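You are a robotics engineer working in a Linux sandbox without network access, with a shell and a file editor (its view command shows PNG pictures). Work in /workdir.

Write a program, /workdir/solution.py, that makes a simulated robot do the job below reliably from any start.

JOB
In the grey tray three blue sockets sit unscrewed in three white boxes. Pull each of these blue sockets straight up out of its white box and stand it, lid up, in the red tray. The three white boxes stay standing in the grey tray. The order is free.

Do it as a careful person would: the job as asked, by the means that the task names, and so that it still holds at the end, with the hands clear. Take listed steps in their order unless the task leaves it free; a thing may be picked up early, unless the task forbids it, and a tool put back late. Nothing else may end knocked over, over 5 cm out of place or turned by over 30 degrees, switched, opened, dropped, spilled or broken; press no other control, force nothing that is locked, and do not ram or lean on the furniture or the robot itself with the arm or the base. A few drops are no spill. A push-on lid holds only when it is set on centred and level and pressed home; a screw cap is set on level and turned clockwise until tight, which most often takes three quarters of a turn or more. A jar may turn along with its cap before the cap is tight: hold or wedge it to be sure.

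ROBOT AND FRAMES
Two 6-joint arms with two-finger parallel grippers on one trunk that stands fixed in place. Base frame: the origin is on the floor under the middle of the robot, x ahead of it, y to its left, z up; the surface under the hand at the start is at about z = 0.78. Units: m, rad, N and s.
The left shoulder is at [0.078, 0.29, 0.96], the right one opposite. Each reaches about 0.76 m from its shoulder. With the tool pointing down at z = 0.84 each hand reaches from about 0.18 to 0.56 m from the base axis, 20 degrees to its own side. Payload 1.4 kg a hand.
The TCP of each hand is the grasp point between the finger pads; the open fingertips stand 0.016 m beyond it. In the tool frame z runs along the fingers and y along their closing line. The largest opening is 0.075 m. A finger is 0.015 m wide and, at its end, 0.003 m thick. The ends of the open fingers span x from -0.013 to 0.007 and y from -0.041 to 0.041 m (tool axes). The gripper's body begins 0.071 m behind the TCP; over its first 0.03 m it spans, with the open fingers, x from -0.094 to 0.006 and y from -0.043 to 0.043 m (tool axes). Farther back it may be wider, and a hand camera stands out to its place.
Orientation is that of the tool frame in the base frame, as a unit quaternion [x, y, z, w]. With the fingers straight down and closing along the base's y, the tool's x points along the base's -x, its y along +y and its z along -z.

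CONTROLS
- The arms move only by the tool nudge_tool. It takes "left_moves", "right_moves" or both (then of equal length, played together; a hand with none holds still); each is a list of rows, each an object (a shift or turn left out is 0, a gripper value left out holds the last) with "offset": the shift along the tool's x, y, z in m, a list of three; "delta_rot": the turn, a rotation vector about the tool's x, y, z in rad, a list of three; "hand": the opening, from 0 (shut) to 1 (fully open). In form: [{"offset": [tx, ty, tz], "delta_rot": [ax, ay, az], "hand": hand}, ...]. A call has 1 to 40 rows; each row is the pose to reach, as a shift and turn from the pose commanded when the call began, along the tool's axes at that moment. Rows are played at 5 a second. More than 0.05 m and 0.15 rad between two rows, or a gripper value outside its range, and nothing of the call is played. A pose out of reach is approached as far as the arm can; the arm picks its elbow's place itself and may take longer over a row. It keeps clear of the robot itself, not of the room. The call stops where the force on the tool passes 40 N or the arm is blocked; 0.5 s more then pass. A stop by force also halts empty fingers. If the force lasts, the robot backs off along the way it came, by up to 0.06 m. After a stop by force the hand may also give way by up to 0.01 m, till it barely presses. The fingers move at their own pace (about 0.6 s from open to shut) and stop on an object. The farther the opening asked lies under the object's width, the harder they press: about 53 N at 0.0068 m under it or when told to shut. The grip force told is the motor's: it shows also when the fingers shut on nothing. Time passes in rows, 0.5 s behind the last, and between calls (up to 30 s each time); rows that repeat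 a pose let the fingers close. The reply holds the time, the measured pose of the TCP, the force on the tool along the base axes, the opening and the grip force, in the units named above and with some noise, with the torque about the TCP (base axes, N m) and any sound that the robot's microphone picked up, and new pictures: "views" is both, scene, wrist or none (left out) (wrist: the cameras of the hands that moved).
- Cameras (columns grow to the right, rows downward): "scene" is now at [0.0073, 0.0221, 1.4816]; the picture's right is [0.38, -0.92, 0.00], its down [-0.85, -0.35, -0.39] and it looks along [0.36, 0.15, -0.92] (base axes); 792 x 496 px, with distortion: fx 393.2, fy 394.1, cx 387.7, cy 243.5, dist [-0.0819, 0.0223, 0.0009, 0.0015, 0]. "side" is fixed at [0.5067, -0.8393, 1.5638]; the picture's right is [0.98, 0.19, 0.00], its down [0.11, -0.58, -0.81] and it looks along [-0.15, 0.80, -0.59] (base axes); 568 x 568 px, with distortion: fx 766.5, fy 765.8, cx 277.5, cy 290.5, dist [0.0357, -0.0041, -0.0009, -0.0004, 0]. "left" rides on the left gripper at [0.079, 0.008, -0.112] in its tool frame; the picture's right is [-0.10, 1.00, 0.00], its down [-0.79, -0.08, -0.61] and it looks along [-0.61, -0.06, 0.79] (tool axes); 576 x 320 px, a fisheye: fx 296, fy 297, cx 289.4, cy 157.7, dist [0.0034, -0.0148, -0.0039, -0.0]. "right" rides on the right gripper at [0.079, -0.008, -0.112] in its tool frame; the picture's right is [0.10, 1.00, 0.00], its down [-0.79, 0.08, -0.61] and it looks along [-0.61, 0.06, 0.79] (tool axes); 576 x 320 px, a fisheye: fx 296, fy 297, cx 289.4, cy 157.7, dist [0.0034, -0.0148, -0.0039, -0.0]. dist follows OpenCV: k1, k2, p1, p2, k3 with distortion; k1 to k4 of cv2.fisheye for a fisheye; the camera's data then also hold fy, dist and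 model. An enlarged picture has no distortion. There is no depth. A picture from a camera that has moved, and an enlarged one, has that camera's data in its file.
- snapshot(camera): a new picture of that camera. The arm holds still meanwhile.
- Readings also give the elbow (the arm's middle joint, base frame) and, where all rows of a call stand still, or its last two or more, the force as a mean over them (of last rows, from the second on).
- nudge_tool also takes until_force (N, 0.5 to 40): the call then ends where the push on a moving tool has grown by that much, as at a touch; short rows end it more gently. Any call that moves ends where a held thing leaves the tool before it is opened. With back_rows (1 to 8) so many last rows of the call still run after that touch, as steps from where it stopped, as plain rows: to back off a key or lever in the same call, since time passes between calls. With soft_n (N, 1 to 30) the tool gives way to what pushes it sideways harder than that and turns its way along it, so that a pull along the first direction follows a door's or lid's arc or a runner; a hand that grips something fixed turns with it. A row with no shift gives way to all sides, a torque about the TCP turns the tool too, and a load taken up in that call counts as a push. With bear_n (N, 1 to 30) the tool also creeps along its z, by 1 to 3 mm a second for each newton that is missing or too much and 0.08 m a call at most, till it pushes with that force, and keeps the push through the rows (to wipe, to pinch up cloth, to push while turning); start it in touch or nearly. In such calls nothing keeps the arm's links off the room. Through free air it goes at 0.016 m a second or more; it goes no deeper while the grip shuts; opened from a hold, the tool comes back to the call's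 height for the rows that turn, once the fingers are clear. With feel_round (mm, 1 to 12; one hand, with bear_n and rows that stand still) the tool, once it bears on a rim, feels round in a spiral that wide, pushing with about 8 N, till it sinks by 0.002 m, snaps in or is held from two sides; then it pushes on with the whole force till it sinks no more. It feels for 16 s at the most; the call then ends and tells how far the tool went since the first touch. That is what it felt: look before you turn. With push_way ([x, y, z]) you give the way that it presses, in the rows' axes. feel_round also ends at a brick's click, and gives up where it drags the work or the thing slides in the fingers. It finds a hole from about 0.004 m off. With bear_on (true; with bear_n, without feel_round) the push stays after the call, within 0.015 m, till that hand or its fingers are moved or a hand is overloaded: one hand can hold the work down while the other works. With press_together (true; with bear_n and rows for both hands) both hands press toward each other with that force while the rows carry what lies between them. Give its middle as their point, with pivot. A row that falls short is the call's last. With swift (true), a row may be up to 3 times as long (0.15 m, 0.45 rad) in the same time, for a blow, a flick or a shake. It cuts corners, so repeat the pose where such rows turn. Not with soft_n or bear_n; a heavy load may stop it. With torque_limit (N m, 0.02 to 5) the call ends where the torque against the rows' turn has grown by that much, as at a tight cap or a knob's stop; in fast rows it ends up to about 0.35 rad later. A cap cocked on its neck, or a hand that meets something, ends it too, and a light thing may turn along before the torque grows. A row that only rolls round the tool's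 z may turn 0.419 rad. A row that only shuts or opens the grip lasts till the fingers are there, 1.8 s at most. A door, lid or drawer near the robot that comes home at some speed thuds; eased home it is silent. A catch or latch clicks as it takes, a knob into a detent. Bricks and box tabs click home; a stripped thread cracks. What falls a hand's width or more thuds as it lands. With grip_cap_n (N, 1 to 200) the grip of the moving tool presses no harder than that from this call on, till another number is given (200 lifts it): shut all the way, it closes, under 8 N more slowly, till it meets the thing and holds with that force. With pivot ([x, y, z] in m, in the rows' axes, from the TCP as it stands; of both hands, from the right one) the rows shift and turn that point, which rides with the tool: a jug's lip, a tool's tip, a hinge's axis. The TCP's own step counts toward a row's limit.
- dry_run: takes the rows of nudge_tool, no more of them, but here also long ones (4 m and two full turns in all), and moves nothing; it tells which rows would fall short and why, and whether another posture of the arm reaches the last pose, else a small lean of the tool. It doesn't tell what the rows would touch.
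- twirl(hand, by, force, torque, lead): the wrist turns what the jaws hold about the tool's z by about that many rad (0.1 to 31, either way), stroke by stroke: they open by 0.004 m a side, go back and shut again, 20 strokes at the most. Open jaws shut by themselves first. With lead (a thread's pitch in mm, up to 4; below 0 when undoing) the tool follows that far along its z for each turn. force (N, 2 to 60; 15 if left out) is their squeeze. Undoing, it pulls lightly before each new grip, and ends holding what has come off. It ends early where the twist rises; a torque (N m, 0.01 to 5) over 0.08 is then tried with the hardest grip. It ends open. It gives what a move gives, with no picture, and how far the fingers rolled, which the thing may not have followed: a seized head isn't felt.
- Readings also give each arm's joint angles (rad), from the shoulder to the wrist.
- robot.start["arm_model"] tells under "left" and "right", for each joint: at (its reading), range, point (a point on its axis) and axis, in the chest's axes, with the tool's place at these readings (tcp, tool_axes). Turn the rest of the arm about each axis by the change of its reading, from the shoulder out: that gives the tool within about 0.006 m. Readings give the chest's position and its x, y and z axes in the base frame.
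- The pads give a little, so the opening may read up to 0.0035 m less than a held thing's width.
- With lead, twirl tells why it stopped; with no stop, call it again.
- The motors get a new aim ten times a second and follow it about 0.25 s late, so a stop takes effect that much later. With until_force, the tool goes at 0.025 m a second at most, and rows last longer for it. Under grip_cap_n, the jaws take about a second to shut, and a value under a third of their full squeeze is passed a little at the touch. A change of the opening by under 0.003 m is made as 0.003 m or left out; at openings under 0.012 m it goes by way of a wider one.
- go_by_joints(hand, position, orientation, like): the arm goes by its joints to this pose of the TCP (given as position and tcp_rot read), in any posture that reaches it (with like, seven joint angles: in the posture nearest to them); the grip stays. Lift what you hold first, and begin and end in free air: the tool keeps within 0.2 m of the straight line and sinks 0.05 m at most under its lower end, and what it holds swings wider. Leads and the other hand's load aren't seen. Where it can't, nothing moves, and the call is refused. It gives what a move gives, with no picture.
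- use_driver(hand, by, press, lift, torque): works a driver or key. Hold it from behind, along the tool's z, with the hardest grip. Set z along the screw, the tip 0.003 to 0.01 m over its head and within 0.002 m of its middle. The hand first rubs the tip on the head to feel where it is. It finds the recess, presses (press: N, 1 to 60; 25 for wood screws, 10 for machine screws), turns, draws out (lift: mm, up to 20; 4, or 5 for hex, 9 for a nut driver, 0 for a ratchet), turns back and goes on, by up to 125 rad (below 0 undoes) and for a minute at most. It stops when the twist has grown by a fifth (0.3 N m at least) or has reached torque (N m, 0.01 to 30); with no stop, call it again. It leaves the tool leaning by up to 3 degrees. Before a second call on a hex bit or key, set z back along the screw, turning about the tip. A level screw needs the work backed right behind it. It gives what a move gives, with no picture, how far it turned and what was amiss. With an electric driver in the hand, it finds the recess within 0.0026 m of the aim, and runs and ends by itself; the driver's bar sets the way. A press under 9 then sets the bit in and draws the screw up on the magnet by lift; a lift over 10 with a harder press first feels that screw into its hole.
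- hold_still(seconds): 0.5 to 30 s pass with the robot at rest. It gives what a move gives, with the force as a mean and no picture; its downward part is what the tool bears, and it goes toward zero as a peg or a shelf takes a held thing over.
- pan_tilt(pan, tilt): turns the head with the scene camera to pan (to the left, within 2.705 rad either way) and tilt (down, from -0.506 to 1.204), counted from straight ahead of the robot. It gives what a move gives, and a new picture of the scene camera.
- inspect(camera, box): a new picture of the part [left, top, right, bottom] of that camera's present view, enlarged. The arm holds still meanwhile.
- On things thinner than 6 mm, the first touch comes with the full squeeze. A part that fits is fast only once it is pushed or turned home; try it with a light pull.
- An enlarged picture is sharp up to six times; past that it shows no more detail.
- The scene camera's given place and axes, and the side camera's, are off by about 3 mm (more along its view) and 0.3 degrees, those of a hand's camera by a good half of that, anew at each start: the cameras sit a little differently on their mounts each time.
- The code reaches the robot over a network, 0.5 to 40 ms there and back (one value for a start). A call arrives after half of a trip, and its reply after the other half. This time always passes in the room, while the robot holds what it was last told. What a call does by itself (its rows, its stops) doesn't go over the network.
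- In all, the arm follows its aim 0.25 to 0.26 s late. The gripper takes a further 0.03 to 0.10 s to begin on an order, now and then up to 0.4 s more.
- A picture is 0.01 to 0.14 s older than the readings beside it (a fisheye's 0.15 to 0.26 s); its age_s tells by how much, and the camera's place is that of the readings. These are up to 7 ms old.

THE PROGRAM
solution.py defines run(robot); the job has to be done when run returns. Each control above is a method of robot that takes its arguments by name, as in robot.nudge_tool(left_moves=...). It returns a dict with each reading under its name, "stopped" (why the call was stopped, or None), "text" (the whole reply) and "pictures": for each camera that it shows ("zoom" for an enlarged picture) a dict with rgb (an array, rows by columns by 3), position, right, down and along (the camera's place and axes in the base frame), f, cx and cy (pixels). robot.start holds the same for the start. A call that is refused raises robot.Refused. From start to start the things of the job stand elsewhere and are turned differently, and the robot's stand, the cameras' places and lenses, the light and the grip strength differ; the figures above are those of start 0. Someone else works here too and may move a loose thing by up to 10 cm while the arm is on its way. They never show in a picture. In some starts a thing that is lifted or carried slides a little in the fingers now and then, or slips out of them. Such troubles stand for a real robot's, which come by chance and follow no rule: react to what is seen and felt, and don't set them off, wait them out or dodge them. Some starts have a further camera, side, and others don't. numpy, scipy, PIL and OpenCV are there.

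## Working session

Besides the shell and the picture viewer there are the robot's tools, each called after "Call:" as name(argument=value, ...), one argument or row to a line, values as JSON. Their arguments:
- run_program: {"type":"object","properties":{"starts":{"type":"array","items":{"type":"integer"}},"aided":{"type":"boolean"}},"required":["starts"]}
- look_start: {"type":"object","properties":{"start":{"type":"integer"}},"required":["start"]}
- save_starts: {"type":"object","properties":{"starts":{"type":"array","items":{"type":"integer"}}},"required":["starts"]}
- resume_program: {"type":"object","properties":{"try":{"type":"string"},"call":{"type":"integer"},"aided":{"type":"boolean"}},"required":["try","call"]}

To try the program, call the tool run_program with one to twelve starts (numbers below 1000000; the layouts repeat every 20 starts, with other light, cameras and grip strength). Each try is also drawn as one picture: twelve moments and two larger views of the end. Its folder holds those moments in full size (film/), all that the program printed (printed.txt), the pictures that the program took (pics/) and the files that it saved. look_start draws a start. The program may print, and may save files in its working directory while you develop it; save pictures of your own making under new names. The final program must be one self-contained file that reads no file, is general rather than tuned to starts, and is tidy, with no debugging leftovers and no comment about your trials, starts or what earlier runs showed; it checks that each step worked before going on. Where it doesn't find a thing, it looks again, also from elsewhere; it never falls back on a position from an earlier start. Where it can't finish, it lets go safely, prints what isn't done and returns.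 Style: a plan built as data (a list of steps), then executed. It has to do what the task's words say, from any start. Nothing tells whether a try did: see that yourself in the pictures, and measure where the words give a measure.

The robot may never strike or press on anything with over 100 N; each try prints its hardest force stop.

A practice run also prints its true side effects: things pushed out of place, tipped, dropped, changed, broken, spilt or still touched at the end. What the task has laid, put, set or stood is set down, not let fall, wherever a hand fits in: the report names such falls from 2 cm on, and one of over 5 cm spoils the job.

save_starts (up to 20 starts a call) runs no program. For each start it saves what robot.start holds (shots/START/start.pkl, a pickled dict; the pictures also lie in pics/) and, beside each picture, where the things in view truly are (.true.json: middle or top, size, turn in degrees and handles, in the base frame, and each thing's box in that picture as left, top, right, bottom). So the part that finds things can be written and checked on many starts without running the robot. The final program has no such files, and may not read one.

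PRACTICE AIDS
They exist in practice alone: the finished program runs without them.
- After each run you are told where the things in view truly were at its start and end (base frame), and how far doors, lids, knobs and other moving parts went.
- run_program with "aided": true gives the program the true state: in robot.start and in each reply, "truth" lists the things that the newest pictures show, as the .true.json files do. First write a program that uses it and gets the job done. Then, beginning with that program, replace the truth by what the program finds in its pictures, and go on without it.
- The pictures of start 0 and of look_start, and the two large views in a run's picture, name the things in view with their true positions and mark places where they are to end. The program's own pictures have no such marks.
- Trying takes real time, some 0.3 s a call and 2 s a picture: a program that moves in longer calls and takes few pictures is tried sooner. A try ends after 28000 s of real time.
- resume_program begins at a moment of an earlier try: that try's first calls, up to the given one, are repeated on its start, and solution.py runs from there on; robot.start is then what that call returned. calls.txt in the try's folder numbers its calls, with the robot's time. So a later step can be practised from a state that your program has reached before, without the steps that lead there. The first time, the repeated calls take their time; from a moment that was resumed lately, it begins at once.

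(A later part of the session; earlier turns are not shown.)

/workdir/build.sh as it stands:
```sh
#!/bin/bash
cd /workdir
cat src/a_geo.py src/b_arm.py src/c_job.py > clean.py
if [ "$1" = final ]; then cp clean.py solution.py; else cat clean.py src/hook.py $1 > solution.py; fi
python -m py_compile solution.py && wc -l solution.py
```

Call:
run_program(
  starts=[130,131,133,134,138],
)

```text
start 130: the program ran to its end; ended at 188 s after 136 calls; force stops 0; side effects: none; picture: runs/016_start130/film.png
truly, at the start (base frame, m): lidded socket middle [0.439, 0.044, 0.819], turned -90.0 degrees; red reject tray top [0.308, 0.015, 0.783], turned 102.0 degrees; lidded socket middle [0.516, -0.037, 0.819], turned -90.0 degrees; lidded socket middle [0.516, 0.117, 0.819], turned -90.0 degrees; red reject tray middle [0.308, 0.015, 0.795], turned 102.0 degrees; socket lid middle [0.437, 0.044, 0.836], turned to -0.0 degrees (shut 0.0, open 115.0); socket lid middle [0.514, 0.117, 0.836], turned to -0.0 degrees (shut 0.0, open 115.0); socket box middle [0.438, 0.04, 0.804], turned -90.0 degrees; socket lid middle [0.514, -0.037, 0.836], turned to -0.0 degrees (shut 0.0, open 115.0); socket box middle [0.515, 0.115, 0.804], turned -90.0 degrees; grey parts tray middle [0.48, 0.04, 0.787], turned -90.0 degrees; socket box middle [0.515, -0.035, 0.804], turned -90.0 degrees; cross-head screwdriver middle [0.57, 0.384, 0.792], turned -96.0 degrees; gasket carton front flap middle [0.678, 0.323, 0.858], turned to 8.0 degrees (shut -90.0, open 8.0)
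truly, at the end (base frame, m): lidded socket middle [0.345, -0.029, 0.801], turned -79.0 degrees; red reject tray top [0.308, 0.015, 0.783], turned 103.0 degrees; lidded socket middle [0.321, 0.067, 0.801], turned -78.0 degrees; lidded socket middle [0.294, 0.012, 0.801], turned -108.0 degrees; parts scale tare button middle [0.539, -0.37, 0.799], slid to -0.0 (shut 0.0, open 0.002); socket lid middle [0.319, 0.066, 0.818], turned to -0.0 degrees (shut 0.0, open 115.0); cross-head screwdriver middle [0.57, 0.384, 0.792], turned -96.0 degrees; socket lid middle [0.292, 0.013, 0.818], turned to -0.0 degrees (shut 0.0, open 115.0); socket lid middle [0.343, -0.029, 0.818], turned to -0.0 degrees (shut 0.0, open 115.0); socket box middle [0.515, 0.115, 0.804], turned -90.0 degrees; red reject tray middle [0.308, 0.015, 0.795], turned 103.0 degrees; socket box middle [0.438, 0.04, 0.804], turned -90.0 degrees; parts scale middle [0.625, -0.315, 0.789], turned -90.0 degrees; grey parts tray middle [0.48, 0.04, 0.787], turned -90.0 degrees; socket lid middle [0.601, 0.512, 0.805], turned to -0.0 degrees (shut 0.0, open 115.0); gasket carton front flap middle [0.678, 0.323, 0.858], turned to 8.0 degrees (shut -90.0, open 8.0)
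truly, parts that move: socket lid turns from 0 (shut) to 115 (open) degrees: -0 at the start, -0 to -0 on the way, -0 at the end; socket lid turns from 0 (shut) to 115 (open) degrees: -0 at the start, -0 to -0 on the way, -0 at the end; socket lid turns from 0 (shut) to 115 (open) degrees: -0 at the start, -0 to -0 on the way, -0 at the end; gasket carton front flap turns from -90 (shut) to 8 (open) degrees: 8 at the start, 8 to 8 on the way, 8 at the end; socket lid turns from 0 (shut) to 115 (open) degrees: -0 at the start, -0 to -0 on the way, -0 at the end; parts scale tare button slides from 0 (shut) to 2 (open) mm: -0 at the start, -0 to -0 on the way, -0 at the end; gasket carton right flap turns from -90 (shut) to 0 (open) degrees: 0 at the start, 0 to 0 on the way, 0 at the end; socket lid turns from 0 (shut) to 115 (open) degrees: -0 at the start, -0 to -0 on the way, -0 at the end
Looking again: something is no longer where the survey showed it.
Done: the 3 sockets stand in the red tray.

start 131: the program ran to its end; ended at 160 s after 113 calls; force stops 0; side effects: none; picture: runs/016_start131/film.png
truly, at the start (base frame, m): lidded socket middle [0.439, 0.044, 0.819], turned -90.0 degrees; red reject tray top [0.298, -0.017, 0.783], turned 72.0 degrees; lidded socket middle [0.516, -0.037, 0.819], turned -90.0 degrees; lidded socket middle [0.516, 0.117, 0.819], turned -90.0 degrees; socket lid middle [0.437, 0.044, 0.836], turned to -0.0 degrees (shut 0.0, open 115.0); socket lid middle [0.514, 0.117, 0.836], turned to -0.0 degrees (shut 0.0, open 115.0); red reject tray middle [0.298, -0.017, 0.795], turned 72.0 degrees; socket box middle [0.438, 0.04, 0.804], turned -90.0 degrees; socket box middle [0.515, 0.115, 0.804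], turned -90.0 degrees; grey parts tray middle [0.48, 0.04, 0.787], turned -90.0 degrees; cross-head screwdriver middle [0.57, 0.384, 0.792], turned -96.0 degrees; socket lid middle [0.514, -0.037, 0.836], turned to -0.0 degrees (shut 0.0, open 115.0); socket box middle [0.515, -0.035, 0.804], turned -90.0 degrees; gasket carton front flap middle [0.678, 0.323, 0.858], turned to 8.0 degrees (shut -90.0, open 8.0); gasket carton right flap middle [0.715, 0.251, 0.855], turned to 0.0 degrees (shut -90.0, open 0.0); socket lid middle [0.601, 0.512, 0.805], turned to -0.0 degrees (shut 0.0, open 115.0)
truly, at the end (base frame, m): lidded socket middle [0.336, 0.021, 0.801], turned -109.0 degrees; red reject tray top [0.298, -0.017, 0.783], turned 72.0 degrees; lidded socket middle [0.282, -0.013, 0.801], turned -77.0 degrees; lidded socket middle [0.305, -0.071, 0.801], turned -109.0 degrees; socket lid middle [0.303, -0.07, 0.818], turned to -0.0 degrees (shut 0.0, open 115.0); parts scale tare button middle [0.539, -0.37, 0.799], slid to -0.0 (shut 0.0, open 0.002); cross-head screwdriver middle [0.57, 0.384, 0.792], turned -96.0 degrees; socket lid middle [0.334, 0.022, 0.818], turned to -0.0 degrees (shut 0.0, open 115.0); socket lid middle [0.28, -0.014, 0.818], turned to -0.0 degrees (shut 0.0, open 115.0); socket box middle [0.515, 0.115, 0.804], turned -90.0 degrees; red reject tray middle [0.298, -0.017, 0.795], turned 72.0 degrees; socket box middle [0.438, 0.04, 0.804], turned -90.0 degrees; parts scale middle [0.625, -0.315, 0.789], turned -90.0 degrees; grey parts tray middle [0.48, 0.04, 0.787], turned -90.0 degrees; socket lid middle [0.601, 0.512, 0.805], turned to -0.0 degrees (shut 0.0, open 115.0); gasket carton front flap middle [0.678, 0.323, 0.858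], turned to 8.0 degrees (shut -90.0, open 8.0)
truly, parts that move: socket lid turns from 0 (shut) to 115 (open) degrees: -0 at the start, -0 to -0 on the way, -0 at the end; socket lid turns from 0 (shut) to 115 (open) degrees: -0 at the start, -0 to -0 on the way, -0 at the end; socket lid turns from 0 (shut) to 115 (open) degrees: -0 at the start, -0 to -0 on the way, -0 at the end; gasket carton front flap turns from -90 (shut) to 8 (open) degrees: 8 at the start, 8 to 8 on the way, 8 at the end; gasket carton right flap turns from -90 (shut) to 0 (open) degrees: 0 at the start, 0 to 0 on the way, 0 at the end; socket lid turns from 0 (shut) to 115 (open) degrees: -0 at the start, -0 to -0 on the way, -0 at the end; parts scale tare button slides from 0 (shut) to 2 (open) mm: -0 at the start, -0 to -0 on the way, -0 at the end; socket lid turns from 0 (shut) to 115 (open) degrees: -0 at the start, -0 to -0 on the way, -0 at the end
Looking again: something is no longer where the survey showed it.
Done: the 3 sockets stand in the red tray.

start 133: the program ran to its end; ended at 166 s after 117 calls; force stops 0; side effects: none; picture: runs/016_start133/film.png
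truly, at the start (base frame, m): lidded socket middle [0.439, 0.044, 0.819], turned -90.0 degrees; red reject tray top [0.297, 0.079, 0.783], turned -105.0 degrees; lidded socket middle [0.516, -0.037, 0.819], turned -90.0 degrees; lidded socket middle [0.516, 0.117, 0.819], turned -90.0 degrees; red reject tray middle [0.297, 0.079, 0.795], turned -105.0 degrees; socket lid middle [0.437, 0.044, 0.836], turned to -0.0 degrees (shut 0.0, open 115.0); socket lid middle [0.514, -0.037, 0.836], turned to -0.0 degrees (shut 0.0, open 115.0); socket box middle [0.438, 0.04, 0.804], turned -90.0 degrees; socket box middle [0.515, -0.035, 0.804], turned -90.0 degrees; socket lid middle [0.514, 0.117, 0.836], turned to -0.0 degrees (shut 0.0, open 115.0); grey parts tray middle [0.48, 0.04, 0.787], turned -90.0 degrees; socket box middle [0.515, 0.115, 0.804], turned -90.0 degrees; cross-head screwdriver middle [0.57, 0.384, 0.792], turned -96.0 degrees; parts scale tare button middle [0.539, -0.37, 0.799], slid to -0.0 (shut 0.0, open 0.002); parts scale middle [0.625, -0.315, 0.789], turned -90.0 degrees; gasket carton front flap middle [0.678, 0.323, 0.858], turned to 8.0 degrees (shut -90.0, open 8.0)
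truly, at the end (base frame, m): lidded socket middle [0.332, 0.12, 0.801], turned -106.0 degrees; red reject tray top [0.297, 0.079, 0.783], turned -105.0 degrees; lidded socket middle [0.307, 0.024, 0.801], turned -105.0 degrees; lidded socket middle [0.281, 0.084, 0.801], turned -137.0 degrees; socket lid middle [0.33, 0.12, 0.818], turned to -0.0 degrees (shut 0.0, open 115.0); socket lid middle [0.28, 0.085, 0.818], turned to -0.0 degrees (shut 0.0, open 115.0); parts scale tare button middle [0.539, -0.37, 0.799], slid to -0.0 (shut 0.0, open 0.002); red reject tray middle [0.297, 0.079, 0.795], turned -105.0 degrees; cross-head screwdriver middle [0.57, 0.384, 0.792], turned -96.0 degrees; socket lid middle [0.305, 0.025, 0.818], turned to -0.0 degrees (shut 0.0, open 115.0); socket box middle [0.515, 0.115, 0.804], turned -90.0 degrees; socket box middle [0.438, 0.041, 0.804], turned -90.0 degrees; parts scale middle [0.625, -0.315, 0.789], turned -90.0 degrees; socket lid middle [0.601, 0.512, 0.805], turned to -0.0 degrees (shut 0.0, open 115.0); lidded socket middle [0.599, 0.529, 0.805], turned -105.0 degrees; grey parts tray middle [0.48, 0.04, 0.787], turned -90.0 degrees
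truly, parts that move: socket lid turns from 0 (shut) to 115 (open) degrees: -0 at the start, -0 to -0 on the way, -0 at the end; socket lid turns from 0 (shut) to 115 (open) degrees: -0 at the start, -0 to -0 on the way, -0 at the end; socket lid turns from 0 (shut) to 115 (open) degrees: -0 at the start, -0 to -0 on the way, -0 at the end; parts scale tare button slides from 0 (shut) to 2 (open) mm: -0 at the start, -0 to -0 on the way, -0 at the end; gasket carton front flap turns from -90 (shut) to 8 (open) degrees: 8 at the start, 8 to 8 on the way, 8 at the end; socket lid turns from 0 (shut) to 115 (open) degrees: -0 at the start, -0 to -0 on the way, -0 at the end; gasket carton right flap turns from -90 (shut) to 0 (open) degrees: 0 at the start, 0 to 0 on the way, 0 at the end; socket lid turns from 0 (shut) to 115 (open) degrees: -0 at the start, -0 to -0 on the way, -0 at the end
Looking again: the hand camera does not show the red tray where it should be.
Done: the 3 sockets stand in the red tray.

start 134: the program ran to its end; ended at 230 s after 156 calls; force stops 0; side effects: none; picture: runs/016_start134/film.png
truly, at the start (base frame, m): lidded socket middle [0.539, 0.044, 0.819], turned -90.0 degrees; red reject tray top [0.398, -0.09, 0.783], turned -106.0 degrees; lidded socket middle [0.616, -0.037, 0.819], turned -90.0 degrees; lidded socket middle [0.616, 0.117, 0.819], turned -90.0 degrees; red reject tray middle [0.398, -0.09, 0.795], turned -106.0 degrees; socket lid middle [0.537, 0.044, 0.836], turned to -0.0 degrees (shut 0.0, open 115.0); socket box middle [0.538, 0.04, 0.804], turned -90.0 degrees; socket lid middle [0.614, -0.037, 0.836], turned to -0.0 degrees (shut 0.0, open 115.0); socket lid middle [0.614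, 0.117, 0.836], turned to -0.0 degrees (shut 0.0, open 115.0); grey parts tray middle [0.58, 0.04, 0.787], turned -90.0 degrees; socket box middle [0.615, -0.035, 0.804], turned -90.0 degrees; socket box middle [0.615, 0.115, 0.804], turned -90.0 degrees; parts scale tare button middle [0.639, -0.37, 0.799], slid to -0.0 (shut 0.0, open 0.002)
truly, at the end (base frame, m): lidded socket middle [0.434, -0.05, 0.801], turned -106.0 degrees; red reject tray top [0.397, -0.09, 0.783], turned -106.0 degrees; lidded socket middle [0.406, -0.144, 0.801], turned -105.0 degrees; lidded socket middle [0.382, -0.085, 0.801], turned -140.0 degrees; socket lid middle [0.404, -0.143, 0.818], turned to -0.0 degrees (shut 0.0, open 115.0); socket lid middle [0.38, -0.083, 0.818], turned to -0.0 degrees (shut 0.0, open 115.0); red reject tray middle [0.397, -0.09, 0.795], turned -106.0 degrees; socket lid middle [0.432, -0.049, 0.818], turned to -0.0 degrees (shut 0.0, open 115.0); parts scale tare button middle [0.639, -0.37, 0.799], slid to -0.0 (shut 0.0, open 0.002); cross-head screwdriver middle [0.67, 0.384, 0.792], turned -96.0 degrees; socket box middle [0.538, 0.041, 0.804], turned -90.0 degrees; socket box middle [0.615, 0.115, 0.804], turned -90.0 degrees
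truly, parts that move: socket lid turns from 0 (shut) to 115 (open) degrees: -0 at the start, -0 to -0 on the way, -0 at the end; socket lid turns from 0 (shut) to 115 (open) degrees: -0 at the start, -0 to -0 on the way, -0 at the end; socket lid turns from 0 (shut) to 115 (open) degrees: -0 at the start, -0 to -0 on the way, -0 at the end; parts scale tare button slides from 0 (shut) to 2 (open) mm: -0 at the start, -0 to -0 on the way, -0 at the end; gasket carton right flap turns from -90 (shut) to 0 (open) degrees: 0 at the start, 0 to 0 on the way, 0 at the end; gasket carton front flap turns from -90 (shut) to 8 (open) degrees: 8 at the start, 8 to 8 on the way, 8 at the end; socket lid turns from 0 (shut) to 115 (open) degrees: -0 at the start, -0 to -0 on the way, -0 at the end; socket lid turns from 0 (shut) to 115 (open) degrees: -0 at the start, -0 to -0 on the way, -0 at the end
Looking again: this grip reaches no free place in the red tray.
Looking again: something is no longer where the survey showed it.
Done: the 3 sockets stand in the red tray.

start 138: the program ran to its end; ended at 251 s after 172 calls; force stops 0; side effects: none; picture: runs/016_start138/film.png
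truly, at the start (base frame, m): lidded socket middle [0.539, -0.006, 0.819], turned -90.0 degrees; red reject tray top [0.383, -0.06, 0.783], turned 96.0 degrees; lidded socket middle [0.616, -0.087, 0.819], turned -90.0 degrees; lidded socket middle [0.616, 0.067, 0.819], turned -90.0 degrees; red reject tray middle [0.383, -0.06, 0.795], turned 96.0 degrees; socket lid middle [0.537, -0.006, 0.836], turned to -0.0 degrees (shut 0.0, open 115.0); socket box middle [0.538, -0.01, 0.804], turned -90.0 degrees; socket lid middle [0.614, 0.067, 0.836], turned to -0.0 degrees (shut 0.0, open 115.0); socket lid middle [0.614, -0.087, 0.836], turned to -0.0 degrees (shut 0.0, open 115.0); grey parts tray middle [0.58, -0.01, 0.787], turned -90.0 degrees; socket box middle [0.615, 0.065, 0.804], turned -90.0 degrees; socket box middle [0.615, -0.085, 0.804], turned -90.0 degrees; cross-head screwdriver middle [0.67, 0.334, 0.792], turned -96.0 degrees
truly, at the end (base frame, m): lidded socket middle [0.412, -0.106, 0.801], turned -83.0 degrees; red reject tray top [0.383, -0.06, 0.783], turned 96.0 degrees; lidded socket middle [0.401, -0.008, 0.801], turned -84.0 degrees; lidded socket middle [0.367, -0.062, 0.801], turned -116.0 degrees; socket lid middle [0.41, -0.106, 0.818], turned to -0.0 degrees (shut 0.0, open 115.0); socket lid middle [0.365, -0.061, 0.818], turned to -0.0 degrees (shut 0.0, open 115.0); red reject tray middle [0.383, -0.06, 0.795], turned 96.0 degrees; socket lid middle [0.399, -0.009, 0.818], turned to -0.0 degrees (shut 0.0, open 115.0); parts scale tare button middle [0.639, -0.42, 0.799], slid to -0.0 (shut 0.0, open 0.002); cross-head screwdriver middle [0.67, 0.334, 0.792], turned -96.0 degrees; socket box middle [0.538, -0.01, 0.804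], turned -90.0 degrees; socket box middle [0.615, -0.085, 0.804], turned -90.0 degrees
truly, parts that move: socket lid turns from 0 (shut) to 115 (open) degrees: -0 at the start, -0 to -0 on the way, -0 at the end; socket lid turns from 0 (shut) to 115 (open) degrees: -0 at the start, -0 to -0 on the way, -0 at the end; socket lid turns from 0 (shut) to 115 (open) degrees: -0 at the start, -0 to -0 on the way, -0 at the end; parts scale tare button slides from 0 (shut) to 2 (open) mm: -0 at the start, -0 to -0 on the way, -0 at the end; gasket carton right flap turns from -90 (shut) to 0 (open) degrees: 0 at the start, 0 to 0 on the way, 0 at the end; gasket carton front flap turns from -90 (shut) to 8 (open) degrees: 8 at the start, 8 to 8 on the way, 8 at the end; socket lid turns from 0 (shut) to 115 (open) degrees: -0 at the start, -0 to -0 on the way, -0 at the end; socket lid turns from 0 (shut) to 115 (open) degrees: -0 at the start, -0 to -0 on the way, -0 at the end
Looking again: the hand camera does not show the red tray where it should be.
Looking again: something is no longer where the survey showed it.
Looking again: the hand camera does not show the socket where it should be.
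Done: the 3 sockets stand in the red tray.
```

```bash
cd /workdir && sed -n '/INJECT/,$p' runs/016_start138/trace.txt | grep -E 'INJ|PRINT|survey|anchor|APPROACH|SET_ASIDE|MISS' | cut -c1-170 | head -24; cat scan.py | head -30; python scan.py 016 | cut -c1-200 | head -30
```

```text
INJECT stale [-20.8 -90.2 0.0 0.0 0.0 -9.9]
PRINT Looking again: the hand camera does not show the red tray where it should be.
survey tray [383.9 -56.8 810 96.4] waiting [[616.8 -83.8 825 0.2] [616.8 70.7 825 -0.1]] standing []
INJECT stale [13.8 53.0 0.0 0.0 0.0 4.3]
PRINT Looking again: something is no longer where the survey showed it.
SET_ASIDE call 36 
survey tray [383.9 -56.8 810 96.4] waiting [[459.5 -295.1 807 0.1] [616.8 -83.8 825 0.3] [616.8 70.7 825 -0.1]] standing []
APPROACH call 53 
  anchor [1.9 -6.8 -9.2 -1.8 1.0 0.5] E [0.8 3.1 -3.3 -0.9 0.8 -1.8]
PRINT Looking again: the hand camera does not show the socket where it should be.
survey tray [383.9 -56.8 810 96.4] waiting [[427.6 -351.8 807 -7.2] [616.8 -83.9 825 0.1] [616.8 70.7 825 0.0]] standing []
APPROACH call 68 
  anchor [0.1 -2.0 0.2 -0.1 -0.0 0.2] E [1.1 4.9 -3.3 -1.0 0.9 -1.6]
  anchor [-4.1 7.6 5.3 1.5 -0.1 -0.1] E [-1.0 -1.2 2.7 0.4 1.0 -2.1]
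  MISS [0.3 0.2 0.5 0.0 -0.1 -0.1]
survey tray [383.9 -56.9 810 96.3] waiting [[616.8 -83.9 825 0.1] [616.8 70.6 825 -0.0]] standing [[-49.4 -23.5 -3 -89.7]]
APPROACH call 100 
  anchor [1.5 0.0 3.4 0.4 -0.8 -0.6] E [1.4 -1.3 4.4 0.3 1.8 -2.8]
  anchor [-2.0 2.0 1.5 -0.2 -0.1 -0.3] E [0.9 -3.8 6.7 -0.1 1.9 -2.9]
  MISS [-0.6 0.6 0.8 0.3 -0.2 0.1]
survey tray [383.9 -56.9 810 96.4] waiting [[616.9 70.7 825 0.0]] standing [[-49.5 -23.4 -3 -89.8] [49.6 -23.3 -3 -90.2]]
APPROACH call 138 
  anchor [-1.7 -5.9 -4.7 -3.9 1.4 -0.3] E [-2.6 0.8 -2.8 -3.1 -1.4 2.5]
  anchor [-3.3 -1.8 3.7 -0.8 0.6 -0.5] E [-1.7 2.7 1.4 -4.1 -1.6 2.7]
import sys,re,glob,numpy as np
for f in sorted(sum([glob.glob(f'runs/{a}*/trace.txt') for a in sys.argv[1:]],[])):
    step='';out=[]
    for l in open(f):
        if re.match('[A-Z]{4}',l) and not l.startswith('PRINT'): step=l.split()[0]
        if l.startswith('PRINT') and 'Done' not in l or 'Trace' in l or 'REFUSED' in l or ('!!' in l and 'dry_run' not in l): out.append(l.strip()[:150])
        if 'see_socket' in l or 'see_tray' in l:
            g=np.array(re.findall(r'\[([^\]]*)\]',l)[1 if 'see_socket' in l else 0].split(),float)
            lim=(1.5,1.5) if step in('PULL','CARRY','LOWER','STAND','RELEASE') and 'socket' in l else (14,4) if step in('CARRY','APPROACH') else (3.5,1.5)
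            if np.abs(g[:3]).max()>lim[0] or np.abs(g[3:]).max()>lim[1]: out.append(step+' '+l.strip()[:130])
    print(f.split('/')[1],*out,sep='\n    ')
016_start130
    RELEASE see_socket 34 [1.06 0.92 1.05 0.9] [0.3 -0.2 -1.7 0.1 0.3 -0.0] tip [-4.1  0.5  5. ]
    CARRY see_tray 93 0.65 [28.6 66.1 -1.2 -2.5 -1.1 7.7]
    PRINT Looking again: something is no longer where the survey showed it.
    RELEASE see_socket 119 [0.91 0.85 0.45 0.48] [-0.0 0.1 -1.3 -2.1 3.0 -0.1] tip [-3.6 -0.6  7.4]
016_start131
    CARRY see_tray 23 0.42 [-15.6 14.4 1.2 -0.6 -0.4 8.6]
    PRINT Looking again: something is no longer where the survey showed it.
016_start133
    PRINT Looking again: the hand camera does not show the red tray where it should be.
016_start134
    PULL see_socket 60 [0.7 0.66 0.61 0.52] [-2.0 0.6 0.5 -0.1 0.5 -0.6] tip [1.9 0.2 5.7]
    PRINT Looking again: this grip reaches no free place in the red tray.
    CARRY see_tray 69 0.34 [-5.7 22.0 -0.0 0.7 0.7 -3.9]
    PRINT Looking again: something is no longer where the survey showed it.
016_start138
    PRINT Looking again: the hand camera does not show the red tray where it should be.
    CARRY see_tray 35 0.14 [-16.6 -37.6 0.1 0.5 0.1 -3.0]
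    PRINT Looking again: something is no longer where the survey showed it.
    PRINT Looking again: the hand camera does not show the socket where it should be.
```

```bash
cd /workdir && ./build.sh src/x2.py
```

```text
1444 solution.py
```

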